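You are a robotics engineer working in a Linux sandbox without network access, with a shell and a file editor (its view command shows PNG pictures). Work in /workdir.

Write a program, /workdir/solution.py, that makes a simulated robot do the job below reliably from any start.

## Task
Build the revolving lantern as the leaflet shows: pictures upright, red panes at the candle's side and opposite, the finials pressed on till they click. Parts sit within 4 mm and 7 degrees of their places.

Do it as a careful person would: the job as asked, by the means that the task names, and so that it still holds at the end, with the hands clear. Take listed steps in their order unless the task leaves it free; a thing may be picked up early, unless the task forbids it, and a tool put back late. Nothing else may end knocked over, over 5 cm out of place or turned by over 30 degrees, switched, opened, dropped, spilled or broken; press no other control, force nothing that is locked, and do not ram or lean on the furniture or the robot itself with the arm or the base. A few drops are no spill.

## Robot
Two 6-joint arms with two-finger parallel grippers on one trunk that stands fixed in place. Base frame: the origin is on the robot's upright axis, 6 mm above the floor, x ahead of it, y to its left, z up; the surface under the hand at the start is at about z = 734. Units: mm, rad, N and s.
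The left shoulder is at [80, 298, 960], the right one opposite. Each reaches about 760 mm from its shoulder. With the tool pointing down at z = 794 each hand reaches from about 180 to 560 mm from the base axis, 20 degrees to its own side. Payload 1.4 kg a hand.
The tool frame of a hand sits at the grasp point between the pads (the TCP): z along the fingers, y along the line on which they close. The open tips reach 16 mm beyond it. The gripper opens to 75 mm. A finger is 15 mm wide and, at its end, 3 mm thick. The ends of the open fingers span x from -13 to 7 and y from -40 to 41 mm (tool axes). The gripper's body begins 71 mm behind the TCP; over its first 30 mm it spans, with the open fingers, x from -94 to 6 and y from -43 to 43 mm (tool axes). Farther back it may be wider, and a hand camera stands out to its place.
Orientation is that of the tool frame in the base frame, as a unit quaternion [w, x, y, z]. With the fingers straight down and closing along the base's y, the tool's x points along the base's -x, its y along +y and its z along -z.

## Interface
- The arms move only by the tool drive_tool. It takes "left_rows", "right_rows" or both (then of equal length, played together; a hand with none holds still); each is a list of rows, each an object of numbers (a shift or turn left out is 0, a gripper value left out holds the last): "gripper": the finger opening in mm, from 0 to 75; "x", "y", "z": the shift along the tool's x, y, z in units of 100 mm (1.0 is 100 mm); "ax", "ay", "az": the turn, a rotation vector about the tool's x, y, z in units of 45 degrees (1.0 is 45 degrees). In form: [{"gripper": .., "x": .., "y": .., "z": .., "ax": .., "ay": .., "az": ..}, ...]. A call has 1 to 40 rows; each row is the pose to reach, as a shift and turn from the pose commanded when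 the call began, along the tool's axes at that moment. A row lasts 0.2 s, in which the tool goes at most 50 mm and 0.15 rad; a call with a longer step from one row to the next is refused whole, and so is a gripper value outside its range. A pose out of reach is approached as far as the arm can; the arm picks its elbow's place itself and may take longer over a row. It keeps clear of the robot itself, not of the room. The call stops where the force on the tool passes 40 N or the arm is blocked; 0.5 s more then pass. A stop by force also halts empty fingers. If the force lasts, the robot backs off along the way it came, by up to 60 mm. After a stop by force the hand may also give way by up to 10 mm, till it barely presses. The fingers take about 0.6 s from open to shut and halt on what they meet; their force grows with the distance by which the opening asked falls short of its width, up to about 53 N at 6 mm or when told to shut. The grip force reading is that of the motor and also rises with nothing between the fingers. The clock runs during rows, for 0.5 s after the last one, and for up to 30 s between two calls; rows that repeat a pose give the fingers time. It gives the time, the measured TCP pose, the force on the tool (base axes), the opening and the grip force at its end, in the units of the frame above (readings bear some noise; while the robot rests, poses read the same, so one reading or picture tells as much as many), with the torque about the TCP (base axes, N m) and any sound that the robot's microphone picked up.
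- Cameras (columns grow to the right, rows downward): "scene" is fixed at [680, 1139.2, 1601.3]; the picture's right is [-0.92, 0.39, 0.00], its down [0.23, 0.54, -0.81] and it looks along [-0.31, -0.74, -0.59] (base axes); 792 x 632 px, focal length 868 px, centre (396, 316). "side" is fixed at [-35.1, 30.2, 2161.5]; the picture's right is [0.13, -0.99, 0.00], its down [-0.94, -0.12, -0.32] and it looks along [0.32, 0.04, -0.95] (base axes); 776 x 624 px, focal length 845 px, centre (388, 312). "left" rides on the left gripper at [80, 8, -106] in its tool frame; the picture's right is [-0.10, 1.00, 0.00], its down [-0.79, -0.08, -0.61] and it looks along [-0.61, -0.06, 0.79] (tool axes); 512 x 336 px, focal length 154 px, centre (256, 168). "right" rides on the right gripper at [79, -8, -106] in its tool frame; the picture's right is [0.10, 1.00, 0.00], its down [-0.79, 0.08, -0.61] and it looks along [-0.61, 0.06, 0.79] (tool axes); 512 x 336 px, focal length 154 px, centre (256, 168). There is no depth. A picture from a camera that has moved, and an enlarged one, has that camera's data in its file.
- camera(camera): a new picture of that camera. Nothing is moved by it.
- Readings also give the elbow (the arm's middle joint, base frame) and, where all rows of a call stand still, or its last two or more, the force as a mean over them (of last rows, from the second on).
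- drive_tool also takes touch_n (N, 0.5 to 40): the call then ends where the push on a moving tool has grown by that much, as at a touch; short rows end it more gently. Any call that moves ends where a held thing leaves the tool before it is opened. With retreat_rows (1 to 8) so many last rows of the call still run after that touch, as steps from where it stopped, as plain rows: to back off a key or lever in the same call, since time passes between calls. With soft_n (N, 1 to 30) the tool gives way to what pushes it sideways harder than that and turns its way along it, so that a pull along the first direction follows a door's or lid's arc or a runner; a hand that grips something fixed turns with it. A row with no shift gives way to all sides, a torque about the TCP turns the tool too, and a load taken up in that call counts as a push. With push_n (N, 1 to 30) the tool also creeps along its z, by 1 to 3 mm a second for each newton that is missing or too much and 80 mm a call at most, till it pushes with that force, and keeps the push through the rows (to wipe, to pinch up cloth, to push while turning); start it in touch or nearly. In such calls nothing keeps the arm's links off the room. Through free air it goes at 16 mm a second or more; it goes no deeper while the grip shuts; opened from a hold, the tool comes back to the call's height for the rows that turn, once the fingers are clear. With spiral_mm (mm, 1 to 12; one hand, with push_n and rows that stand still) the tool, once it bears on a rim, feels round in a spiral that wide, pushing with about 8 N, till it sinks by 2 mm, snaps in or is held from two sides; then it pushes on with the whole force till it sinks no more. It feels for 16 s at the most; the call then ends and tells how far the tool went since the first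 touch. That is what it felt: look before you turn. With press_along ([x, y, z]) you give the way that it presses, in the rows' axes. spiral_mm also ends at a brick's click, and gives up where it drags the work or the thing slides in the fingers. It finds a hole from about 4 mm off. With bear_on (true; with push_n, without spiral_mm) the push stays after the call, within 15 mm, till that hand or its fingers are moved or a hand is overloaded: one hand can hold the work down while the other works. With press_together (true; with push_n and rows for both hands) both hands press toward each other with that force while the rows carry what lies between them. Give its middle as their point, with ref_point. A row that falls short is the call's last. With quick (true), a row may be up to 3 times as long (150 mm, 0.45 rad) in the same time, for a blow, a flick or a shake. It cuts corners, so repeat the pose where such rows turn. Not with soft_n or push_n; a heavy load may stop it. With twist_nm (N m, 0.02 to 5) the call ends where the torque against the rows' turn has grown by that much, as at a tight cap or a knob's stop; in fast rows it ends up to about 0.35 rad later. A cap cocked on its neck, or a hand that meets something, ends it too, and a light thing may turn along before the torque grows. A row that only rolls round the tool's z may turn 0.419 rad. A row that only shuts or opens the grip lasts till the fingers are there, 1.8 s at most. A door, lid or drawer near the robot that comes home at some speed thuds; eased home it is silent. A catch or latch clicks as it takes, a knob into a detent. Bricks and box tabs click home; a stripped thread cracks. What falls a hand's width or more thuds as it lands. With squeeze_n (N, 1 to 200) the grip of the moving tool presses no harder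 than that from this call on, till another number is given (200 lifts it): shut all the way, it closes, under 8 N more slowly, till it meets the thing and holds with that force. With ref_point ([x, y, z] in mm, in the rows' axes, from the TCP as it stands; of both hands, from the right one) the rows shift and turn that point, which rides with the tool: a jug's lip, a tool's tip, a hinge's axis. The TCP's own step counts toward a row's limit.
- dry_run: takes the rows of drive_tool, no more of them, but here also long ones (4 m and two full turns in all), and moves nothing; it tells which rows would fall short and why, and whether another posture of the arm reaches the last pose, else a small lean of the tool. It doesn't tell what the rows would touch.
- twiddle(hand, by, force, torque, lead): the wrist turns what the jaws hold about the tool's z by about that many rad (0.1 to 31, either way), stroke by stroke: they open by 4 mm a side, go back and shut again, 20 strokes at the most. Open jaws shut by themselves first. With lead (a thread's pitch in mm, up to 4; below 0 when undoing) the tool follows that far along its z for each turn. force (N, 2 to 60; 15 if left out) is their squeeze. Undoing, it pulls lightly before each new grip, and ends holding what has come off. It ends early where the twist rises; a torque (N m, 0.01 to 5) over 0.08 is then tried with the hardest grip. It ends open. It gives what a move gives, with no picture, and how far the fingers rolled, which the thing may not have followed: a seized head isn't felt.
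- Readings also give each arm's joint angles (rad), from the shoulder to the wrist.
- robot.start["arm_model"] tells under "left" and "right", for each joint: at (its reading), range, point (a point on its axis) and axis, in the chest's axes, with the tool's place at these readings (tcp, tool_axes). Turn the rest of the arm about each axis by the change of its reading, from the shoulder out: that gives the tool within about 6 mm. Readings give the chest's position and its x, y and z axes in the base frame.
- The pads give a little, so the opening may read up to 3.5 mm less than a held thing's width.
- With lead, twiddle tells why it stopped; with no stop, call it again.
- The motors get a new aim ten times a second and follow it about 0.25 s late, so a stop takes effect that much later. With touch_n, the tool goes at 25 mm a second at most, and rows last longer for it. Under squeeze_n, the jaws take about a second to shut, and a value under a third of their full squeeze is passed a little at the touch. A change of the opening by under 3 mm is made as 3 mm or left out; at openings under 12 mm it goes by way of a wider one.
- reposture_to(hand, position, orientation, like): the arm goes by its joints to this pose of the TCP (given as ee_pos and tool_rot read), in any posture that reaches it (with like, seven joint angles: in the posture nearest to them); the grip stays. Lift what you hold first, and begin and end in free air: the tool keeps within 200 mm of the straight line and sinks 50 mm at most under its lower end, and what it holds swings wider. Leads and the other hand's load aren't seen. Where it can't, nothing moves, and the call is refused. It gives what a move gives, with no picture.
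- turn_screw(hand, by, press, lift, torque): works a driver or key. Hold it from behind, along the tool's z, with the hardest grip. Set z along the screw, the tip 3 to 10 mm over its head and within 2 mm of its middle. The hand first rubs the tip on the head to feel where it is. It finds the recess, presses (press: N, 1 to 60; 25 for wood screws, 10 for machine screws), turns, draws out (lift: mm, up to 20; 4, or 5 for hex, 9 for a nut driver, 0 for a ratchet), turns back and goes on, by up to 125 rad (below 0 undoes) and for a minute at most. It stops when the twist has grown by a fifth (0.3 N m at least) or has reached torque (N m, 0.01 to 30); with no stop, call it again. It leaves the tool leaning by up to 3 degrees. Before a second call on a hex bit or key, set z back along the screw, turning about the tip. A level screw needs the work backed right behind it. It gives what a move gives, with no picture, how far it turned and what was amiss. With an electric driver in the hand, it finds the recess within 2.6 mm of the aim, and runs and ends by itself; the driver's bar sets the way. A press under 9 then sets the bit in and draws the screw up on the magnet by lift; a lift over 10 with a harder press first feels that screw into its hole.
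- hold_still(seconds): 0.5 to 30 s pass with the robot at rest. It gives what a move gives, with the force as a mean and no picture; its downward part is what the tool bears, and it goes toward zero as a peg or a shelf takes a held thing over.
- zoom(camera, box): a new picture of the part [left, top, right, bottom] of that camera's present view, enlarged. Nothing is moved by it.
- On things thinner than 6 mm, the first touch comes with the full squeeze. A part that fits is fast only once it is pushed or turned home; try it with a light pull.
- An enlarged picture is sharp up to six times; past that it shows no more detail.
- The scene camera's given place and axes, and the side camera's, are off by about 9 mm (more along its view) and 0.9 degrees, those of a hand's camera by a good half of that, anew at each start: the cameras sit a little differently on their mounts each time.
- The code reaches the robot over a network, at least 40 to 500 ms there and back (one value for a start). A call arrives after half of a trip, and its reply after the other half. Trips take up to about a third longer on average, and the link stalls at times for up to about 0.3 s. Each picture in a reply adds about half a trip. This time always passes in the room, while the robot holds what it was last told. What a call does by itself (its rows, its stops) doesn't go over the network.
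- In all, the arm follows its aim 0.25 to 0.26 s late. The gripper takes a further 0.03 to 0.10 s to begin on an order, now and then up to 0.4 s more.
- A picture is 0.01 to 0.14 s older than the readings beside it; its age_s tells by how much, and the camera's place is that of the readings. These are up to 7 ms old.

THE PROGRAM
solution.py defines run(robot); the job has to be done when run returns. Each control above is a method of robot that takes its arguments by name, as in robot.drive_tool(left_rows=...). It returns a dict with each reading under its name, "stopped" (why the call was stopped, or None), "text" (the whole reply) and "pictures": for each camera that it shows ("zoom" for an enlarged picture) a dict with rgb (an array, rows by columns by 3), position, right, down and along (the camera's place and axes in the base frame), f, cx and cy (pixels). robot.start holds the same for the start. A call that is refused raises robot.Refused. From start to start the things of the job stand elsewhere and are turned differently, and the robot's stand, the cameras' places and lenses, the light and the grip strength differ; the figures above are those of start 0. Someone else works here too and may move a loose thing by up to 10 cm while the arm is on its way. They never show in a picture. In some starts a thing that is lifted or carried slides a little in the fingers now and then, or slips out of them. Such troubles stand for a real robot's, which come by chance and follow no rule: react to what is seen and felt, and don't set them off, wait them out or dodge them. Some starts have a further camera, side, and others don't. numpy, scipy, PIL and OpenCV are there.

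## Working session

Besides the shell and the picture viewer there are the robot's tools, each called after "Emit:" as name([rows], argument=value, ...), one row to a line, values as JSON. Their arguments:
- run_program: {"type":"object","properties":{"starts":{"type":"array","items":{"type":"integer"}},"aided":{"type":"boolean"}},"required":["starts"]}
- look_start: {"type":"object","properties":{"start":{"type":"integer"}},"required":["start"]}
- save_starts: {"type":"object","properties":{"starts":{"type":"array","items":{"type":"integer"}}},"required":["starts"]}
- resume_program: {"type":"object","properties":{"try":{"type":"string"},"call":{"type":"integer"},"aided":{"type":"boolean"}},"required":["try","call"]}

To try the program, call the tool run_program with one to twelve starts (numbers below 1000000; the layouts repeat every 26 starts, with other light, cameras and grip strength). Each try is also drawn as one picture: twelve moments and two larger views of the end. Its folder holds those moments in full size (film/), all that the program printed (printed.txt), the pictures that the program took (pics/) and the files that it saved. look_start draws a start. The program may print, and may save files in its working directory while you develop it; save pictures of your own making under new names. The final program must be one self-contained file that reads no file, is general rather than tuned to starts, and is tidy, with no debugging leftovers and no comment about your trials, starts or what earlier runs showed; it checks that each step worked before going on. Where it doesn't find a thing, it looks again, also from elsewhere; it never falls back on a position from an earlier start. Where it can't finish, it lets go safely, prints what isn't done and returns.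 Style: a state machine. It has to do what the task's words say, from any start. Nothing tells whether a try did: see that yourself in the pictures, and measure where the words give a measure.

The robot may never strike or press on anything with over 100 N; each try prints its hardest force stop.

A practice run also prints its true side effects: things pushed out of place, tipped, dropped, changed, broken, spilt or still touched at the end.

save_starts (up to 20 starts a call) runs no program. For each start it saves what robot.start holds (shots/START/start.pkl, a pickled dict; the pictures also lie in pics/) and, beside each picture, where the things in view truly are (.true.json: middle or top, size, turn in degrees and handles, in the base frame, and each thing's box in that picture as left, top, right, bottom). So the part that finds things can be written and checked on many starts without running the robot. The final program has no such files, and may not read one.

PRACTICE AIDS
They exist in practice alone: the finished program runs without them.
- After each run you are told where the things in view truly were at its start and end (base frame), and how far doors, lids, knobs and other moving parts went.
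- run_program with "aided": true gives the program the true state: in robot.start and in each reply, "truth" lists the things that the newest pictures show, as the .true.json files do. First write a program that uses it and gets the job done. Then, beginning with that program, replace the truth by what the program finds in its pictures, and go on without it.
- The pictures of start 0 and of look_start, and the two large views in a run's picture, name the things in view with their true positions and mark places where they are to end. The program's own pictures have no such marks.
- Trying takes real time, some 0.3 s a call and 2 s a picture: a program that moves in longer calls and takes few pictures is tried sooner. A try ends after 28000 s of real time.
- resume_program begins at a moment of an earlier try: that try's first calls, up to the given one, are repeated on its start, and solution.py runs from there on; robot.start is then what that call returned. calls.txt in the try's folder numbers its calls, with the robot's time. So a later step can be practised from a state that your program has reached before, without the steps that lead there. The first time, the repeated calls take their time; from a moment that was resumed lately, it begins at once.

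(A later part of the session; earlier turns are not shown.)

```bash
cd /workdir && cat src/60_plan.py
```

```text
# ---------------------------------------------------------------- planning

def grips_at(places, headings, leans, best_lean):
    """Tool poses for all combinations of the places, headings and leans (degrees), and their costs."""
    index, heading, lean = grid(np.arange(len(places)), headings, np.radians(leans))
    return pose(None, np.array(places)[index]) @ pointing(heading, lean), 3 * (lean - np.radians(best_lean)) ** 2 + 0.3 * (index > 0)


ALL_WAYS = np.arange(24) * PI / 12
SQUARE_WAYS = np.arange(4) * PI / 2
FINGER_EDGE = np.array([[6, 0, 15], [-7.5, 0, 15], [-46, 0, -34]])
HOVER = 22.0        # a part is brought this far over its seat's rim before it is lowered


@dataclasses.dataclass(eq=False)
class Handling:
    """How a thing is taken: the width between the pads, the gap to leave, the way to lift, tool poses on it."""
    width: float
    gap: float
    lift: float
    grips: np.ndarray
    costs: np.ndarray


def low_grips(thing, height):
    """Grips with the fingertips at that height of a thing's axis, and clear of what it rests on."""
    world = thing.world()
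    heading, most = np.arctan2(world[1, 2], world[0, 2]), 25 if isinstance(thing.parent, Thing) else 49
    ways = ([heading, heading + PI], range(-32, 49, 8)) if tilt_of(world) > 0.8 else (ALL_WAYS, range(0, most, 8))
    grips, costs = grips_at([apply(world, height * UP)], *ways, 15)
    bank, k = grid([0, -0.2, 0.2] if tilt_of(world) > 0.8 else [0], np.arange(len(grips)))
    grips = world @ turn("z", bank) @ inv(world) @ grips[k] @ shift(z=-10)
    short = thing.corners()[:, 2].min() + 2 + 12 * np.abs(bank) - apply(grips, FINGER_EDGE)[..., 2].min(1)
    return inv(world) @ shift(z=np.maximum(short, 0)) @ grips, costs[k] / 2 + 15 * np.abs(bank)


def handling(thing):
    """The ways to take a thing as it now stands or lies."""
    lying = tilt_of(thing.world()) > 0.8
    if thing.name == "finial":
        return Handling(18.5, 20, 45, *low_grips(thing, 12 if lying else 9))
    if thing.name == "post":
        upright = grips_at([116 * UP, 128 * UP], SQUARE_WAYS, range(-30, 76, 7), 30)
        return Handling(18, 26, 45, *(low_grips(thing, 105) if lying else upright))
    if thing.name == "spindle":
        upright = grips_at([116 * UP], ALL_WAYS, range(0, 76, 10), 30)
        return Handling(6, 26, 45, *(low_grips(thing, 70) if lying else upright))
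    if thing.name == "candle":
        upright = grips_at([28 * UP], ALL_WAYS, range(0, 46, 9), 20)
        return Handling(28, 24, 45, *(low_grips(thing, 21) if lying else upright))
    if thing.name == "vane wheel":
        return Handling(14.8, 26, 45, *grips_at([63.5 * UP], ALL_WAYS, range(0, 61, 6), 30))
    if thing.name == "pane":
        places = [[x, 0, 112] for x in (0, -20, 20)]
        return Handling(3, 20, 55, *grips_at(places, SQUARE_WAYS[::2], range(-30, 61, 10), 20))
    if thing.name == "top frame":
        grips, costs = grips_at([[0, 59, 17]], SQUARE_WAYS[::2], range(-20, 41, 10), 20)
        return Handling(30, 22, 45, (QUARTERS[:, None] @ grips).reshape(-1, 4, 4), np.tile(costs, 4))
    if thing.name == "pane rack":
        places = [[x, y, 32] for x in (-20, -46) for y in (PANE_SLOTS[0], PANE_SLOTS[-1])]
        grips, costs = grips_at(places, [0], (10, 25, 40, 50, 54), 30)
        return Handling(17.6, 17, 30, (QUARTERS[::2, None] @ grips).reshape(-1, 4, 4), np.tile(costs, 2))
    grips, costs = grips_at([[0, -59, 12.5]], SQUARE_WAYS[::2], (0, 10, 20, 30), 10)
    return Handling(33, 15, 35, grips @ shift(3, 0, -14), costs)


def hooking(thing):
    """The ways to put shut fingertips into the base's well, or one finger behind an outer pane in the rack."""
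    if thing.name == "base":
        grips, costs = grips_at([[*WELL, 11]], ALL_WAYS, (15, 25, 35), 25)
        return Handling(0, 0, 25, grips @ shift(z=-16), costs)
    grips, costs = grips_at([[-39, -35, 42]], [0.15, 0.3, 0.45, 0.6, 0.75], (48, 54, 60), 54)
    costs += 3 * (grips[:, 1, 2] / grips[:, 0, 2]) ** 2
    grips, mirror = grips @ shift(0, -16, -16), np.diag([1, -1, 1, 1])
    grips = QUARTERS[::2, None] @ np.vstack([grips, mirror @ grips @ mirror])
    return Handling(0, 32, 25, grips.reshape(-1, 4, 4), np.tile(costs, 4))


@dataclasses.dataclass(eq=False)
class Seat:
    """A place for a thing, carried by a node. The poses where() @ turns will all do, each at its cost."""
    name: str
    on: Node
    where: typing.Callable
    turns: np.ndarray
    costs: typing.Any = 0.0
    rims: tuple = ()        # the heights over the seat at which the part can catch on its way in
    tip: float = 0.0        # the height on the part of what has to be aimed best
    spare: float = 0.0      # the last of the way, which the fingers can't go
    part: Thing = None
    unsnapped: bool = False     # a snap fit that has yet to click

    @property
    def depth(self):
        return max(self.rims, default=0)

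    def goals(self):
        return shift(z=self.spare) @ self.where() @ self.turns

    def actual(self):
        return self.part.world() if self.part else self.where()

    def holds(self, part):
        """Whether a part sits here well within what the job allows, or ready to be snapped on."""
        off, proud = inv(self.where()) @ part.world(), 5 * self.unsnapped
        x, y, z = apply(off, part.shape.middle) - part.shape.middle
        return np.hypot(x, y) < 3.2 and -3.2 < z < 3.2 + proud and tilt_of(off) < 0.11 + proud / 40


@dataclasses.dataclass(eq=False)
class Transfer:
    """An arm, its grip on a thing, and the turn in which it brings the thing to a seat."""
    cost: float
    arm: Arm
    thing: Thing
    how: Handling
    grip: np.ndarray
    seat: Seat = None
    turn: np.ndarray = None

    def goal(self):
        return self.seat.where() @ self.turn

    def cameras(self):
        return [self.arm.other.camera, self.arm.camera] if self.seat.rims else [self.arm.camera]


def first(transfers):
    return next(filter(None, transfers), None)


def cheapest(transfers):
    return min(filter(None, transfers), key=lambda transfer: transfer.cost, default=None)


@contextlib.contextmanager
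def imagined(arm, q):
    real, arm.calibration.q = arm.q, q
    try:
        yield
    finally:
        arm.calibration.q = real


@contextlib.contextmanager
def supposed(things, there):
    """Plans as if the things were there, or as if they were not."""
    real = [thing.solid for thing in things]
    for thing in things:
        thing.solid = there
    try:
        yield
    finally:
        for thing, solid in zip(things, real):
            thing.solid = solid


def ball_gap(a, b):
    return (norm(a[..., :, None, :3] - b[..., None, :, :3]) - a[..., :, None, 3] - b[..., None, :, 3]).min((-1, -2))


class Planner:
    """Chooses grips, ways and viewpoints that the arms reach without touching anything."""

    def __init__(self, scene):
        self.scene = scene
        self.random = np.random.default_rng(1)
        self.daring = 0.0       # from 0 to 1: how much of the usual margins may be given up

    def gaps(self, balls, but=(), floors=(), table=0.0):
        """The distances from the balls to the table and each thing. Table and floors count as that much lower."""
        return [(balls[..., 2] - balls[..., 3]).min(-1) - self.scene.table_z() + table] + [
            thing.gap(balls) + table * (thing in floors) for thing in self.scene.things if thing.solid and thing not in but]

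    def gap(self, balls, but):
        """The least distance from the balls to the things."""
        return np.min(self.gaps(balls, but)[1:], 0)

    def clearances(self, arm, q, opening, load=None, gripped=(), beside=()):
        """The gaps (mm) between the parts of the arm and all else. load is a thing and its pose in the tool's axes.

        The fingers may touch the things in gripped, and the load those in beside.
        """
        scene, body, fingers = self.scene, arm.body_balls(q), arm.finger_balls(q, opening)
        upper, carried = len(LINK_BALLS[1]), scene.family(load[0]) if load else []
        hand = np.concatenate([body[..., -len(CAMERA_BALLS) - len(LINK_BALLS[6]):, :], fingers[..., ::4, :]], -2)
        gaps = [*self.gaps(body[..., upper:, :], carried, table=4), ball_gap(hand, body[..., :upper + 4, :]) + 8,
                *self.gaps(fingers, [*carried, *gripped], (scene.base, scene.frame), 12),
                scene.trunk.gap(arm.guard_balls(q, opening))]
        if load:
            balls = moved(arm.tool(q) @ load[1], load[0].shape.balls)
            gaps += [*self.gaps(balls, [*carried, *beside], table=15), ball_gap(balls, body[..., :upper, :])]
        return gaps

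    def clearance(self, *posture, **options):
        return np.min(self.clearances(*posture, **options), 0)

    def all_balls(self, arm, q, load=None):
        parts = [arm.body_balls(q), arm.finger_balls(q, arm.opening)[..., ::2, :]]
        return np.concatenate(parts + ([moved(arm.tool(q) @ load[1], load[0].shape.balls)] if load else []), -2)

    def way(self, arm, goal, opening, margin=18.0):
        """Corners, as joint angles, of a short free way to the goal."""
        load = arm.held and (arm.held, arm.held.value)
        other, ends = self.all_balls(arm.other, arm.other.q), np.array([arm.q, goal])

        def room(q):
            return np.array([*self.clearances(arm, q, opening, load), ball_gap(self.all_balls(arm, q, load), other) - 15])

        raised, inside = arm.joints((shift(z=[40, 80, 140, 200])[:, None] @ arm.tool(ends)).reshape(-1, 4, 4))
        others = ends[0] + self.random.uniform(-0.1, 1.1, (160, 1)) * (ends[1] - ends[0])
        others += self.random.normal(size=(160, 6)) * 0.15 + self.random.uniform(size=(160, 2)) @ [
            [0, -0.9, 0.6, 0.1, 0, 0], [0, 0, -0.6, 0.3, 0, 0]]
        nodes = np.vstack([raised[inside > 0.05], np.clip(others, arm.linkage.low + 0.15, arm.linkage.high - 0.15)])
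        nodes = np.vstack([ends, nodes[room(nodes).min(0) > margin + 8]])
        levers, at_ends = np.array([400, 400, 330, 220, 170, 110]), room(ends)
        lengths = norm((nodes[:, None] - nodes) * levers) + 40
        for _ in range(250):
            before, route = dijkstra(lengths, indices=1, return_predecessors=True)[1], [0]
            while before[route[-1]] >= 0:
                route.append(before[route[-1]])
            if route[-1] != 1:
                break
            for a, b in zip(route, route[1:]):
                leg = np.linspace(nodes[a], nodes[b], int(lengths[a, b] / 14))
                needed = (at_ends[:, None] - 4 + 0.1 * norm((leg[:, None] - ends) * levers)).min(2)
                if (room(leg) < np.minimum(margin, needed)).any():
                    lengths[a, b] = lengths[b, a] = 0
                    break
            else:
                return nodes[route[1:]]
        raise NoWay(f"the {arm.side} arm has no free way")

    def strain(self, arm, tools, rise):
        """Joint angles at the tool poses and above them, and a cost for being near the arm's limits."""
        q, inside = arm.joints(shift(z=np.linspace(0, rise, 3))[:, None] @ tools)
        cost = 4 * ramp(inside, 0.35, 0) ** 2 + 2 * ramp(q[..., 2], 1.0, 0.2) ** 2 + 0.5 * q[..., 4] ** 2 + 0.1 * q[..., 5] ** 2
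        cost += 6 * ramp(tools[..., 2, 2], -0.55, 0)
        return q, np.where((inside > 0.08 - 0.07 * self.daring) & (np.abs(q[..., 4]) < 1.3), cost, np.inf).max(0)

    def crowding(self, clearance):
        return np.where(clearance > 3 - 4 * self.daring, 9 * ramp(clearance, 14, -2) ** 2, np.inf)

    def grip_costs(self, arm, thing, how):
        """The cost of taking a thing by each of its grips; infinite where the arm can't."""
        q, costs = self.strain(arm, thing.world() @ how.grips, how.lift)
        usable = np.flatnonzero(np.isfinite(costs))
        if len(usable):
            room = self.clearance(arm, q[:, usable], how.width + how.gap, gripped=[thing]).min(0)
            costs[usable] += how.costs[usable] + self.crowding(room) + self.random.uniform(0, 0.1, len(usable))
        return costs

    def delivery(self, arm, thing, how, costs, seat):
        """The best of an arm's grips and a seat's turns for lowering a thing into it, if any will do."""
        grip, goal = grid(np.flatnonzero(np.isfinite(costs)), np.arange(len(seat.turns)))
        if len(grip) == 0:
            return None
        q, total = self.strain(arm, seat.goals()[goal] @ how.grips[grip], seat.depth + HOVER)
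        total += costs[grip] + np.broadcast_to(seat.costs, len(seat.turns))[goal]
        order, best = np.argsort(total)[:min(1500, np.isfinite(total).sum())], None
        for begin in range(0, len(order), 60):
            batch = order[begin:begin + 60]
            if best and total[batch[0]] > best.cost - 0.3:
                break
            load = thing, inv(how.grips[grip[batch]])
            room = self.clearance(arm, q[:, batch], how.width + 14, load, beside=self.scene.family(seat.on)).min(0)
            cost = total[batch] + self.crowding(room)
            if np.isfinite(cost.min()):
                k = batch[cost.argmin()]
                best = cheapest([best, Transfer(cost.min(), arm, thing, how, how.grips[grip[k]], seat, seat.turns[goal[k]])])
        return best

    def transfer(self, thing, seat):
        """The best way to take a thing from where it is to a seat, if there is one."""
        how = handling(thing)
        return cheapest(self.delivery(arm, thing, how, self.grip_costs(arm, thing, how), seat) for arm in self.scene.arms)

    def onward(self, arm, seat):
        """The best way to bring what an arm holds to a seat, if there is one."""
        how = Handling(arm.opening, 0, 0, inv(arm.held.value)[None], np.zeros(1))
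        return self.delivery(arm, arm.held, how, how.costs, seat)

    def prospects(self, thing, poses, seat):
        """For each pose to which a thing might be shifted: what it would cost to bring it on to the seat."""
        how, best = handling(thing), np.full(len(poses), np.inf)
        for arm, k in itertools.product(self.scene.arms, self.random.permutation(len(how.grips))[:45]):
            plan = self.delivery(arm, thing, how, np.where(np.arange(len(how.grips)) == k, how.costs, np.inf), seat)
            if plan:
                q, cost = self.strain(arm, poses @ plan.grip, how.lift)
                better = np.flatnonzero(plan.cost + cost < best)
                if len(better) and thing.parent is self.scene.table:
                    with supposed([thing], there=False):
                        cost[better] += self.crowding(self.clearance(arm, q[0, better], how.width + how.gap) - 2)
                best = np.minimum(best, plan.cost + cost)
        return best

    def viewpoint(self, arm, points, but=(), across=None, busy=None, distance=260, roll=0.8, margin=30):
        """Joint angles from which the arm's camera sees the points.

        It looks across the given direction, and keeps away from the other arm's postures in busy.
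        """
        low, high = np.transpose([[-1.5, 1.5], [-0.7, 1.1], [0.7, 2.4], [-0.2, 1.2], [-0.7, 0.7], [-roll, roll]])
        q = self.random.uniform(low, high, (6000, 6))
        q[:, 3] = PI - q[:, 1:4].sum(1)
        q = q[((q > arm.linkage.low + 0.1) & (q < arm.linkage.high - 0.1)).all(1)]
        if across is not None:
            q[0] = arm.q
        eyes, whole = arm.tool(q) @ arm.camera.value, arm.camera.whole
        target = apply(inv(eyes), points.mean(0))
        sight = unit(points.mean(0) - eyes[:, :3, 3])
        cost = np.log(norm(target) / distance) ** 2 * 6 + 0.25 * norm(q - arm.q) * (across is not None)
        cost += 20 * ramp((np.abs(whole.pixels(target) - whole.centre) / whole.size).max(1), 0.3, 0.5) ** 2
        if across is None:
            cost += 4 * ramp(sight[:, 2], -0.6, 0) + self.random.uniform(0, 2, len(q))
        else:
            cost += 5 * (unit(sight[:, :2]) @ unit(across[:2])) ** 4 + 6 * (sight[:, 2] + 0.45) ** 2
        busy, best = np.array([arm.other.q] if busy is None else [*busy, arm.other.q]), (np.inf, None)
        others = [self.all_balls(arm.other, at) + [0, 0, 0, 20] for at in busy] + [np.c_[points, np.full(len(points), 30)]]
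        for batch in np.split(np.argsort(cost)[:1500], 15):
            if cost[batch[0]] > best[0] - 1:
                break
            balls = self.all_balls(arm, q[batch])
            room = np.min([ball_gap(balls, other) for other in others] + [self.clearance(arm, q[batch], 75)], 0)
            for k in batch[room > margin][:25]:
                with imagined(arm, q[k]), imagined(arm.other, busy[0]):
                    seen = apply(inv(arm.camera.world()), points)
                    hidden = ~whole.shows(seen) | self.scene.screen(arm.camera, but)(seen)
                best = min(best, (cost[k] + 8 * hidden.mean(), k))
        if best[1] is None:
            raise NoWay(f"the {arm.side} camera has no place to look from")
        return q[best[1]]
```

```bash
cd /workdir && cat src/70_work.py
```

```text
# ---------------------------------------------------------------- skills

WEIGHTS = {"base": 3.0, "candle": 0.15, "spindle": 0.6, "vane wheel": 0.15, "post": 0.35, "pane": 0.4,
           "top frame": 0.9, "finial": 0.35}
SWINGS = shift(z=8) @ turn("y", [0, -0.3, 0.3, -0.6, 0.6, -0.9, 0.9, -1.2, 1.2]) @ shift(z=-8)


class Worker:
    """The moves that the job is made of. Each checks its outcome and raises Trouble if it is wrong."""

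    def __init__(self, scene):
        self.scene, self.planner = scene, Planner(scene)

    # ------------------------------------------------------------ getting about

    def travel(self, arm, goal, opening=None):
        widest = max(arm.opening, opening or 0)
        try:
            corners = self.planner.way(arm, goal, widest)
        except NoWay:
            if not arm.other.held:
                arm.other.glide(self.planner.way(arm.other, self.rest(arm.other), arm.other.opening))
            corners = self.planner.way(arm, goal, widest, 10)
        arm.glide(corners, opening)

    @staticmethod
    def rest(arm):
        """The posture in which an arm is high and swung out of every camera's way."""
        return np.array([1.35 * np.sign(arm.linkage.root[1]), -0.1, 1.35, 1.5, 0, 0])

    def park(self, *arms):
        for arm in arms:
            if norm(arm.q - self.rest(arm)) > 0.2 and not arm.held:
                self.travel(arm, self.rest(arm))

    def make_room(self, arm, postures):
        """Sends the other arm away if it is near these postures."""
        balls = self.planner.all_balls
        if ball_gap(balls(arm, postures), balls(arm.other, arm.other.q)).min() < 45:
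            self.park(arm.other)

    def face(self, arm, things, **options):
        """Takes an arm's camera to where it sees the things."""
        points = np.vstack([moved(thing.world(), thing.shape.balls)[::4, :3] for thing in things])
        self.travel(arm, self.planner.viewpoint(arm, points, things, **options), 75)

    def back_off(self, arm):
        """Checks whether the hand still holds its thing, and lifts it if it is close to anything."""
        if arm.held:
            arm.grip(0)
            if arm.opening < 0.4 * arm.held_width:
                arm.held.forget()
                arm.held, arm.load = None, 0.0
        load = arm.held and (arm.held, arm.held.value)
        if self.planner.clearance(arm, arm.q, arm.opening, load) < 8:
            q, inside = arm.joints(shift(z=np.arange(10, 190, 10)) @ arm.tool())
            q = q[:max(1, np.argmin(np.r_[inside, -1] > 0))]
            arm.follow(q[:np.argmax(np.minimum(self.planner.clearance(arm, q, arm.opening, load), 15)) + 1])

    # ------------------------------------------------------------ taking things

    def relocate(self, camera, thing):
        """Makes sure where a thing is before the fingers go down to it."""
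        scene, before, missing = self.scene, thing.world(), thing
        if thing.name == "finial" and thing.parent is scene.table:
            spot = shift(*thing.middle()[:2], thing.corners()[:, 2].min())
            found = scene.identify(camera, thing, spot @ turn("z", yaw_of(before)) @ thing.rests)
        else:
            carriers = [thing.parent] if isinstance(thing.parent, Thing) else []
            scene.unsettle(thing, 0.2)
            *carried, found = scene.look([camera], [*carriers, thing], thing.corners(), 40)
            missing = thing.parent if carried == [False] else thing
        if not found:
            missing.lost = True
            scene.find(camera.take(), missing)
            raise Trouble(f"the {missing.name} is not where it was")
        change = to_step(inv(before) @ thing.world())
        if norm(change[:3]) > 20 or norm(change[3:]) > 0.25:
            raise Trouble(f"the {thing.name} lies otherwise than planned for")

    def approach(self, plan):
        """Brings the fingers over a thing, looks at it, and goes down to the grip."""
        arm, thing, how = plan.arm, plan.thing, plan.how

        def tool(height):
            return shift(z=height) @ thing.world() @ plan.grip

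        postures = arm.solve(tool(np.array([how.lift, 0])))
        self.make_room(arm, postures)
        self.travel(arm, postures[0], how.width + how.gap)
        self.relocate(arm.camera, thing)
        bias = np.zeros(6)
        for top, bottom in (how.lift, how.lift - 18), (how.lift - 6, 3), (18, 0), (18, 0), (18, 0):
            arm.stroke(*tool(np.array([top, bottom])) @ from_step(-bias), 0.5)
            miss = to_step(inv(tool(bottom)) @ arm.tool())
            bias += 0.6 * miss
            if norm(miss[:3]) > 12:
                raise Trouble(f"the fingers don't get to the {thing.name}")
            if bottom == 0 and norm(miss[:3]) < 2:
                break

    def grasp(self, plan):
        arm, thing, how = plan.arm, plan.thing, plan.how
        self.approach(plan)
        arm.grip(0)
        if not max(how.width - 4.5, 1) < arm.opening < how.width + 4:
            arm.grip(how.width + how.gap)
            raise Trouble(f"the fingers missed the {thing.name}")
        held = inv(arm.tool()) @ thing.world()
        step = to_step(held @ plan.grip) * [1, 0, 1, 0, 1, 0]
        thing.put(arm.hand, arm.tool() @ from_step(step) @ inv(plan.grip), spread([2, 1, 2], 0.04), arm.tool())
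        arm.held, arm.held_width, arm.heard = thing, arm.opening, ""

    def pick(self, plan):
        arm, thing = plan.arm, plan.thing
        self.grasp(plan)
        arm.load = WEIGHTS[thing.name]
        arm.line(shift(z=plan.how.lift) @ arm.tool(), 7)
        self.scene.unsettle(thing, 0.3)
        if arm.opening < 0.4 * arm.held_width:
            raise Trouble(f"the {thing.name} has slipped out of the fingers")
        if self.scene.look([arm.camera], [thing]) == [False]:
            self.find_in_fingers(arm, [arm.camera])

    def find_in_fingers(self, arm, cameras):
        """Finds a held thing that has swung far round between the pads."""
        poses = arm.tool() @ SWINGS @ arm.held.value
        views = [camera.take_of(np.vstack(apply(poses, arm.held.shape.corners)), 10) for camera in cameras]
        if not self.scene.seek(views, arm.held, arm.hand, poses):
            raise Trouble(f"the {arm.held.name} is not seen in the fingers")

    # ------------------------------------------------------------ putting things in their seats

    def carry(self, plan):
        """Brings the held thing over its seat, with the other hand's camera watching."""
        arm, seat, goal = plan.arm, plan.seat, plan.goal()
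        postures = arm.solve(shift(z=[seat.depth, seat.spare, seat.depth + HOVER]) @ goal @ plan.grip)
        if not seat.rims:
            self.make_room(arm, postures)
            self.scene.check_table()
            self.travel(arm, postures[-1])
            return
        balls = plan.thing.shape.balls[:, :3]
        lowest = balls[balls[:, 2] < balls[:, 2].min() + 1]
        points = np.vstack([part[np.linspace(0, len(part) - 1, 12).astype(int)] for part in (lowest, balls)])
        points = apply(shift(z=seat.depth) @ goal, points)
        across = points.mean(0) - (arm.tool(postures[0]) @ arm.camera.value)[:3, 3]
        lookout = self.planner.viewpoint(arm.other, points, [plan.thing], across, postures)
        self.travel(arm.other, lookout, 75)
        self.scene.check_table()
        self.travel(arm, postures[-1])
        if norm(arm.other.q - lookout) > 0.1:
            self.travel(arm.other, lookout)

    def watch(self, plan):
        """Looks at a part and at what is round its seat; tells whether the part is found."""
        scene, part, seat = self.scene, plan.thing, plan.seat
        places = np.vstack([part.corners(), part.corners() - min(2 * seat.depth, 40) * UP])
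        around_it = [thing for thing in scene.family(seat.on) if thing is not part]
        *others, found = scene.look(plan.cameras(), [*around_it, part], places)
        if others.count(False) > others.count(True):
            seat.on.lost = True
            raise Trouble(f"the {seat.on.name} is not where it was")
        return found

    def insert(self, plan):
        """Lowers the held part into its seat, in strokes that each make up for the last ones' misses."""
        arm, part, seat = plan.arm, plan.thing, plan.seat
        bias, tip, rims, first_goal = np.zeros(6), shift(z=seat.tip), list(seat.rims), plan.goal()

        def tool(height, aside=(0, 0)):
            return shift(*aside, height) @ plan.goal() @ tip @ from_step(-bias) @ inv(part.value @ tip)

        def stroke(rim, depth, aside=(0, 0)):
            arm.stroke(tool(rim + 18, aside), tool(rim - depth, aside), 0.6)
            return to_step(inv(shift(*aside, rim - depth) @ plan.goal() @ tip) @ part.world() @ tip)

        def seen(share):
            """How far the part is beside its seat, and how high over it."""
            self.scene.unsettle(part, share)
            if not self.watch(plan):
                self.find_in_fingers(arm, plan.cameras())
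            if norm((plan.goal() - first_goal)[:2, 3]) > 20:
                raise Trouble(f"{seat.name} has shifted")
            x, y, z = ((part.world() - plan.goal()) @ tip)[:3, 3]
            return np.hypot(x, y), z

        seen(0.4)
        for _ in range(4):
            bias += 0.8 * stroke(seat.depth, -5)
            if not rims or seen(0.08)[0] < 6:
                break
        else:
            raise Trouble(f"the {part.name} does not get over {seat.name}")
        failures = 0
        while rims:
            aside = 0.5 * np.sqrt(max(failures - 2, 0)) * np.array([np.cos(2.4 * failures), np.sin(2.4 * failures)])
            bias += 0.4 * stroke(rims[0], 6, aside) * [1, 1, 0, 1, 1, 1]
            beside, height = seen(0.08)
            if height < rims[0] - 2.5 and beside < 7:
                rims.pop(0)
            elif (failures := failures + 1) > 12:
                raise Trouble(f"the {part.name} does not go into {seat.name}")
        arm.line(tool(seat.spare - 1.5), 5)
        for force in (8, 16, 26, None) if seat.rims and not seat.unsnapped else ():
            if seen(0.15)[1] < seat.spare + 1.8:
                break
            if force is None:
                raise Trouble(f"the {part.name} sticks in {seat.name}")
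            arm.press(force)

    def release(self, arm, carrier, world, lift):
        """Lets go of the held thing, which is expected to settle at that pose, and rises clear of it."""
        thing = arm.held
        arm.relax()
        arm.grip(arm.opening + 15)
        arm.held = None
        thing.put(carrier, world, np.zeros(6))
        self.scene.unsettle(thing, 0.3)
        arm.line(shift(z=lift) @ arm.tool(), 7)

    def leave(self, plan):
        """Lets go of a part in its seat and checks that it sits there. A snap fit held from above is pressed home first."""
        arm, part, seat = plan.arm, plan.thing, plan.seat
        pressed = seat.unsnapped and arm.tool()[2, 2] < -0.83
        for force in (14, 22, 29, 35) if pressed else ():
            if not arm.clicked():
                arm.press(force)
        seat.unsnapped &= not arm.clicked()
        self.release(arm, seat.on, shift(z=2 * seat.unsnapped) @ plan.goal(), 36)
        if not self.watch(plan):
            part.lost = True
            raise Trouble(f"the {part.name} did not stay at {seat.name}")
        if seat.on is self.scene.base and seat.rims and not seat.holds(part):
            raise Trouble(f"the {part.name} does not sit right at {seat.name}")
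        seat.part = part
        if pressed and seat.unsnapped:
            raise Trouble(f"the finial on {seat.name} does not click")

    def press_home(self, seat):
        """Takes a finial that rests on its peg from above, and presses it home."""
        plan = self.planner.transfer(seat.part, Seat(seat.name, seat.on, seat.part.world, turned(1)))
        if plan is None:
            raise Trouble(f"no hand reaches the finial on {seat.name}")
        self.grasp(plan)
        self.leave(dataclasses.replace(plan, seat=seat))

    def set_down(self, plan):
        """Puts the held thing down without looking."""
        arm = plan.arm
        self.travel(arm, arm.solve(shift(z=plan.seat.depth + HOVER) @ plan.goal() @ plan.grip))
        arm.line(plan.goal() @ plan.grip, 5)
        self.release(arm, plan.seat.on, plan.goal(), 36)

    # ------------------------------------------------------------ sliding things over the table

    def drag(self, plan, way):
        """Hooks a thing that is too far to take, and draws it nearer by the vector way."""
        arm, thing = plan.arm, plan.thing
        self.approach(plan)
        arm.line(shift(*way) @ arm.tool(), 6)
        arm.relax()
        arm.line(shift(*-4 * unit(way)) @ arm.tool() @ shift(z=-45), 8)
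        thing.put(self.scene.table, shift(*0.6 * way) @ thing.world(), NUDGED)
        if not self.scene.identify(arm.camera, thing, thing.world() @ turn("z", [0, -0.25, 0.25])):
            raise Trouble(f"the {thing.name} is not where it was drawn to")

    def slide(self, plan, way):
        """Grips a thing and slides it over the table, through the poses of a straight way."""
        arm, thing, table = plan.arm, plan.thing, self.scene.table
        self.make_room(arm, arm.solve(way @ plan.grip))
        self.grasp(plan)
        aim = way[-1] @ inv(thing.value)
        try:
            arm.line(aim, 8)
            arm.line(shift(*0.8 * (aim - arm.tool())[:2, 3]) @ aim, 5)
        finally:
            there = inv(table.world()) @ thing.world()
            self.release(arm, table, table.world() @ shift(*there[:2, 3]) @ turn("z", yaw_of(there)), plan.how.lift)
        self.scene.unsettle(thing)
        self.relocate(arm.camera, thing)
```

```bash
cd /workdir && sed -n 1,330p src/80_job.py
```

```text
# ---------------------------------------------------------------- the lantern

class Lantern:
    """The seats of the parts. Pane k stands between posts k and k + 1; the even ones face the candle's side."""

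    def __init__(self, base):
        self.base = base

        def seat(name, turns, *where, **sizes):
            return Seat(name, base, functools.partial(*where), turned(turns), **sizes)

        self.candle = seat("the candle's well", 24, self.on_base, *WELL, 5, rims=(15,), spare=4)
        self.spindle = seat("the centre hole", 24, self.on_base, 0, 0, 6, rims=(14,))
        self.wheel = seat("the spindle", 24, self.on_part, self.spindle, 62, rims=(75, 41), tip=34)
        self.posts = [seat(f"socket {k + 1}", 4, self.on_base, *CORNERS[k], 6, rims=(14,)) for k in range(4)]
        self.panes = [seat(f"side {k + 1}", 2, self.between_posts, k, rims=(147, 124)) for k in range(4)]
        self.frame = seat("the pegs", 4, self.on_pegs, rims=(23,))
        self.finials = [seat(f"peg {k + 1}", 24, self.on_part, self.posts[k], 149, rims=(12,), unsnapped=True)
                        for k in range(4)]

    def seats(self):
        return [self.candle, self.spindle, self.wheel, *self.posts, *self.panes, self.frame, *self.finials]

    def on_base(self, x, y, z):
        return self.base.world() @ shift(x, y, z)

    @staticmethod
    def on_part(seat, height):
        return seat.actual() @ shift(z=height)

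    def between_posts(self, k):
        posts = np.array([self.posts[(k + i) % 4].actual() for i in (0, 1)])
        tops, up = apply(posts, 138 * UP), unit(posts[:, :3, 2].sum(0))
        normal = unit(np.cross(up, tops[0] - tops[1]))
        return pose(np.transpose([np.cross(normal, up), normal, up]), tops.mean(0) - 124 * up)

    def on_pegs(self):
        pegs = np.array([apply(inv(self.base.world()) @ seat.actual(), 160 * UP)[:2] for seat in self.posts]) @ [1, 1j]
        twist = np.angle((pegs / (CORNERS @ [1, 1j])).sum())
        return self.base.world() @ shift(pegs.mean().real, pegs.mean().imag, 144.5) @ turn("z", twist)


# ---------------------------------------------------------------- the job

EASY = 5.0      # a transfer that costs more is strained or crowded, and worth some preparing
RACK_RIM = np.c_[round_rectangle(52, 62, 8), np.full(16, 10)]


class State(enum.Enum):
    SURVEY = enum.auto()
    DECIDE = enum.auto()
    SEARCH = enum.auto()
    CALIBRATE = enum.auto()
    CHOOSE_SITE = enum.auto()
    CLEAR_SITE = enum.auto()
    PLACE_BASE = enum.auto()
    FIT_CANDLE = enum.auto()
    FIT_SPINDLE = enum.auto()
    FIT_WHEEL = enum.auto()
    FIT_POST = enum.auto()
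    SORT_PANES = enum.auto()
    FIT_PANE = enum.auto()
    PULL_RACK = enum.auto()
    RETURN_RACK = enum.auto()
    FIT_FRAME = enum.auto()
    FIT_FINIAL = enum.auto()
    PRESS_FINIAL = enum.auto()
    PICK = enum.auto()
    CARRY = enum.auto()
    INSERT = enum.auto()
    LET_GO = enum.auto()
    INSPECT = enum.auto()
    RECOVER = enum.auto()
    FINISH = enum.auto()
    DONE = enum.auto()


class Job:
    """The state machine. Each state is the method of its name, which returns the next state.

    DECIDE chooses the first of the leaflet's steps that isn't done. That step's state plans one transfer,
    which PICK, CARRY, INSERT and LET_GO carry out. Trouble in any state leads to RECOVER.
    """

    def __init__(self, robot):
        self.robot, self.scene = robot, Scene(robot)
        self.worker = Worker(self.scene)
        self.planner, self.lantern = self.worker.planner, Lantern(self.scene.base)
        self.state = State.SURVEY
        self.plan = self.origin = None      # the transfer in hand, and the seat that its thing came from
        self.deliveries = 0                 # how often that transfer's seat has been tried
        self.troubles = 0                   # since the last thing that worked
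        self.visits = collections.Counter()
        self.shifts = collections.Counter()
        self.uncalibrated = list(self.scene.arms)
        self.site = self.table_top = self.rack_home = self.red_panes = None
        self.rack_returned = self.inspected = False

    def run(self):
        while self.state is not State.DONE:
            self.step()

    def step(self):
        state = self.state
        self.visits[state] += 1
        self.planner.daring = ramp(self.troubles, 1, 4)
        try:
            self.state = getattr(self, state.name.lower())()
        except (Trouble, self.robot.Refused) as trouble:
            print(f"{state.name}: {trouble}")
            self.troubles += 1
            self.state = State.RECOVER if self.troubles < 9 else State.FINISH

    def progress(self):
        self.troubles, self.inspected = 0, False
        return State.DECIDE

    def decide(self):
        lantern = self.lantern
        if self.visits[State.DECIDE] > 160:
            return State.FINISH
        if self.plan and self.plan.arm.held:
            return State.CARRY
        if self.uncalibrated and not self.scene.base.lost:
            return State.CALIBRATE
        if self.missing():
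            return State.SEARCH
        if self.site is None:
            return State.CHOOSE_SITE
        if any(seat.part and seat.unsnapped for seat in lantern.finials):
            return State.PRESS_FINIAL
        if all(seat.part for seat in lantern.panes) and self.rack_is_away():
            if self.troubles < 3 or all(seat.part for seat in lantern.finials):
                return State.RETURN_RACK
        for seats, state in (([self.site], State.CLEAR_SITE), ([lantern.candle], State.FIT_CANDLE),
                             ([lantern.spindle], State.FIT_SPINDLE), ([lantern.wheel], State.FIT_WHEEL),
                             (lantern.posts, State.FIT_POST), (lantern.panes, State.FIT_PANE),
                             ([lantern.frame], State.FIT_FRAME), (lantern.finials, State.FIT_FINIAL)):
            if not all(seat.part for seat in seats):
                return state
        return State.FINISH if self.inspected else State.INSPECT

    # ------------------------------------------------------------ finding things

    def lost(self):
        return [thing for thing in self.scene.things if thing.lost and thing.rests is not None]

    def missing(self):
        """The lost things that the job can't do without."""
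        scene = self.scene
        racks = [rack for rack in (scene.post_rack, scene.pane_rack) if len(scene.family(rack)) == 1]
        return [thing for thing in self.lost() if thing not in (scene.leaflet, *racks)]

    def nearest_arm(self, place):
        """The arm nearest to a place, of those whose hand is empty."""
        return min(self.scene.arms, key=lambda arm: (bool(arm.held), norm(arm.linkage.root - place)))

    def search_with(self, camera):
        view = camera.take()
        self.scene.balance(view)
        for thing in self.lost():
            self.scene.find(view, thing)

    def survey(self):
        for arm in self.scene.arms:
            arm.anchor(self.robot.start)
        self.worker.park(*self.scene.arms)
        for camera in self.scene.fixed:
            self.search_with(camera)
        return State.DECIDE

    def calibrate(self):
        """Views of the base from several postures tell how an arm differs from its readings."""
        scene = self.scene
        arm, good = min(self.uncalibrated, key=lambda a: norm(a.linkage.root - scene.base.middle())), 0
        for number in range(9):
            self.worker.face(arm, [scene.base], roll=0.3 + 0.35 * min(number, 4), margin=50)
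            if good == 0:
                scene.check_table()
            good += scene.look([arm.camera], [scene.base]) == [True]
            if number == 0:
                scene.balance(arm.camera.take())
                scene.look_at_fingers(arm)
            if good == 5:
                self.uncalibrated.remove(arm)
                self.worker.park(arm)
                return self.progress()
        scene.base.lost = True
        raise Trouble(f"the {arm.side} camera does not find the base")

    def trace(self, thing, carrier, world):
        """Looks whether a lost thing is at a pose in a rack or in the lantern."""
        if thing.lost and carrier is not self.scene.table and not carrier.lost:
            arm = self.nearest_arm(world[:3, 3])
            thing.parent, thing.value = carrier, inv(carrier.world()) @ world
            self.worker.face(arm, [thing])
            if not self.scene.seek([arm.camera.take_of(thing.corners(), 30)], thing, carrier, [world]):
                thing.forget()

    def search(self):
        """Looks for lost things where they were handled, with the fixed cameras, and with the hands' from place to place."""
        scene, plan = self.scene, self.plan
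        if plan:
            self.trace(plan.thing, self.origin.on, self.origin.goals()[0])
            self.trace(plan.thing, plan.seat.on, plan.goal())
        for camera in scene.fixed:
            if self.missing():
                self.worker.park(*scene.arms)
                self.search_with(camera)
        for x, y in zip(*grid([350, 520], [0, -220, 220, -420, 420])):
            if self.missing():
                spots = around(80) + [x, y, scene.table_z() + 10]
                arm = self.nearest_arm(spots[0])
                with contextlib.suppress(NoWay):
                    self.worker.park(arm.other)
                    self.worker.travel(arm, self.planner.viewpoint(arm, spots, distance=350, margin=60), 75)
                    self.search_with(arm.camera)
        if self.missing() and not (plan and plan.arm.held):
            raise Trouble("not found: " + ", ".join(thing.name for thing in self.missing()))
        return State.DECIDE if self.inspected else State.INSPECT

    def inspect(self):
        """Looks the lantern over. A seat is open again if its part is amiss in three views."""
        scene, plan, seats = self.scene, self.plan, self.lantern.seats()
        if plan and plan.seat in seats and plan.thing.rides_on(scene.base):
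            plan.seat.part = plan.thing
        doubtful, found = [seat for seat in seats if seat.part and not scene.base.lost], {}
        for arm in itertools.islice(itertools.cycle([arm for arm in scene.arms if not arm.held]), 3):
            parts = [seat.part for seat in doubtful if seat.part.rides_on(scene.base)]
            if parts:
                self.worker.face(arm, parts, margin=40)
                verdicts = scene.look([arm.camera], [scene.base, *parts])[1:]
                found.update((part, verdict) for part, verdict in zip(parts, verdicts) if verdict is not None)
            doubtful = [seat for seat in doubtful if not (found.get(seat.part, seat.part in parts) and seat.holds(seat.part))]
        for seat in doubtful:
            seat.part.lost |= not found.get(seat.part, True)
            seat.part, seat.unsnapped = None, seat in self.lantern.finials
        self.inspected = True
        return State.DECIDE

    # ------------------------------------------------------------ one transfer

    def undertake(self, plan):
        self.plan, self.deliveries = plan, 0
        thing, scene = plan.thing, self.scene
        rims = {scene.post_rack: (14,), scene.pane_rack: (23,)}.get(thing.parent, ())
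        self.origin = Seat("the place it came from", thing.parent, thing.parent.world, thing.value[None], rims=rims)
        return State.PICK

    def pick(self):
        self.scene.check_table()
        self.worker.pick(self.plan)
        return State.CARRY

    def carry(self):
        """Takes the held thing to its seat. If it doesn't get in there, it is put back to be taken anew."""
        arm, thing = self.plan.arm, self.plan.thing
        plan = self.planner.onward(arm, self.plan.seat) if self.deliveries < 3 else None
        if plan is None:
            plan = self.planner.onward(arm, self.origin)
        if plan is None and thing.name != "pane":
            plan = self.planner.onward(arm, self.free_spots(thing))
        if plan is None:
            raise Trouble(f"the {thing.name} can't be put anywhere as it is held")
        self.plan, self.deliveries = plan, self.deliveries + 1
        self.worker.carry(plan)
        return State.INSERT

    def insert(self):
        self.worker.insert(self.plan)
        return State.LET_GO

    def let_go(self):
        self.shifts[self.plan.thing] += 1
        self.worker.leave(self.plan)
        return self.progress()

    # ------------------------------------------------------------ making room

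    def loose(self):
        scene = self.scene
        fixtures = scene.base, scene.leaflet, scene.post_rack, scene.pane_rack
        return [thing for thing in scene.known() if thing.parent is scene.table and thing not in fixtures]

    def inside_table(self, places):
        """How far places are within the outline of all that first stood on the table."""
        return -(places[..., :2] @ self.table_top[:, :2].T + self.table_top[:, 2]).max(-1)

    def free_spots(self, thing, zone=None):
        """A seat on the table: places outside a zone of balls where a thing is in nobody's way."""
        scene, here = self.scene, inv(self.scene.table.world()) @ thing.world()
        here = thing.rests[np.argmax(thing.rests[:, 2, 2] * here[2, 2] + np.sin(tilt_of(thing.rests)) * np.sin(tilt_of(here)))]
        if tilt_of(here) > 0.8:
            here = here @ turn("z", np.arctan2(here[2, 1], here[2, 0]) - np.arctan2(*thing.world()[2, 1::-1]))
        x, y = grid(np.arange(220, 600, 12), np.arange(-560, 600, 12))
        middle = apply(here, thing.shape.middle)
        radius = norm((apply(here, thing.shape.corners) - middle)[:, :2]).max()
        balls = np.c_[x, y, 0 * x + scene.table_z(), 0 * x + radius][:, None]
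        with supposed([scene.outline], there=thing is not scene.base):
            room = self.planner.gap(balls, [thing])
        if zone is not None:
            room = np.minimum(room, (cdist(balls[:, 0, :2], zone[:, :2]) - zone[:, 3]).min(1) - radius)
        inside = self.inside_table(balls[:, 0]) - 0.4 * radius
        costs = 4 * ramp(room + radius / 4, 60, 20) + 2 * ramp(inside, 25, 0) + norm(balls[:, 0, :3] - thing.middle()) / 400
        left, best = np.flatnonzero((room + radius / 4 > 22) & (inside > 0)), []
        while len(left) and len(best) < 40:
            best.append(left[costs[left].argmin()])
            left = left[np.hypot(x[left] - x[best[-1]], y[left] - y[best[-1]]) > 40]
        spot, angle = grid(np.array(best, int), ALL_WAYS[::2])
        turns = shift(x[spot], y[spot]) @ turn("z", angle) @ shift(*-middle[:2]) @ here
        return Seat("a free spot", scene.table, scene.table.world, turns, costs[spot])

    def lay_down(self, thing, zone=None, seat=None, most=np.inf):
        """A plan to move a thing to a free spot from which it gets to its seat at less than some cost."""
        spots, outline = self.free_spots(thing, zone), self.scene.outline
        place = {"finial": (56, 56, 155), "top frame": (0, 0, 145), "vane wheel": (0, 0, 110)}.get(thing.name, (0, 0, 25))
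        seat = seat or Seat("its seat", self.scene.base, outline.world, shift(*place) @ turned(24), rims=(23,))
        with supposed([outline], there=thing.name == "finial"):
            onward = self.planner.prospects(thing, spots.goals(), seat)
        spots.costs = spots.costs + np.where(onward < most, 2 * onward, np.inf if zone is None else 50)
        return self.planner.transfer(thing, spots)

    def set_aside(self, zone, margin):
        """A plan to move one loose thing away from a zone of balls, if there is any."""
        things = [thing for thing in self.loose() if thing.gap(zone) < margin]
        plan = first(self.lay_down(thing, zone) for thing in things)
        if things and plan is None:
            raise Trouble(f"the {things[0].name} can't be moved out of the way")
```

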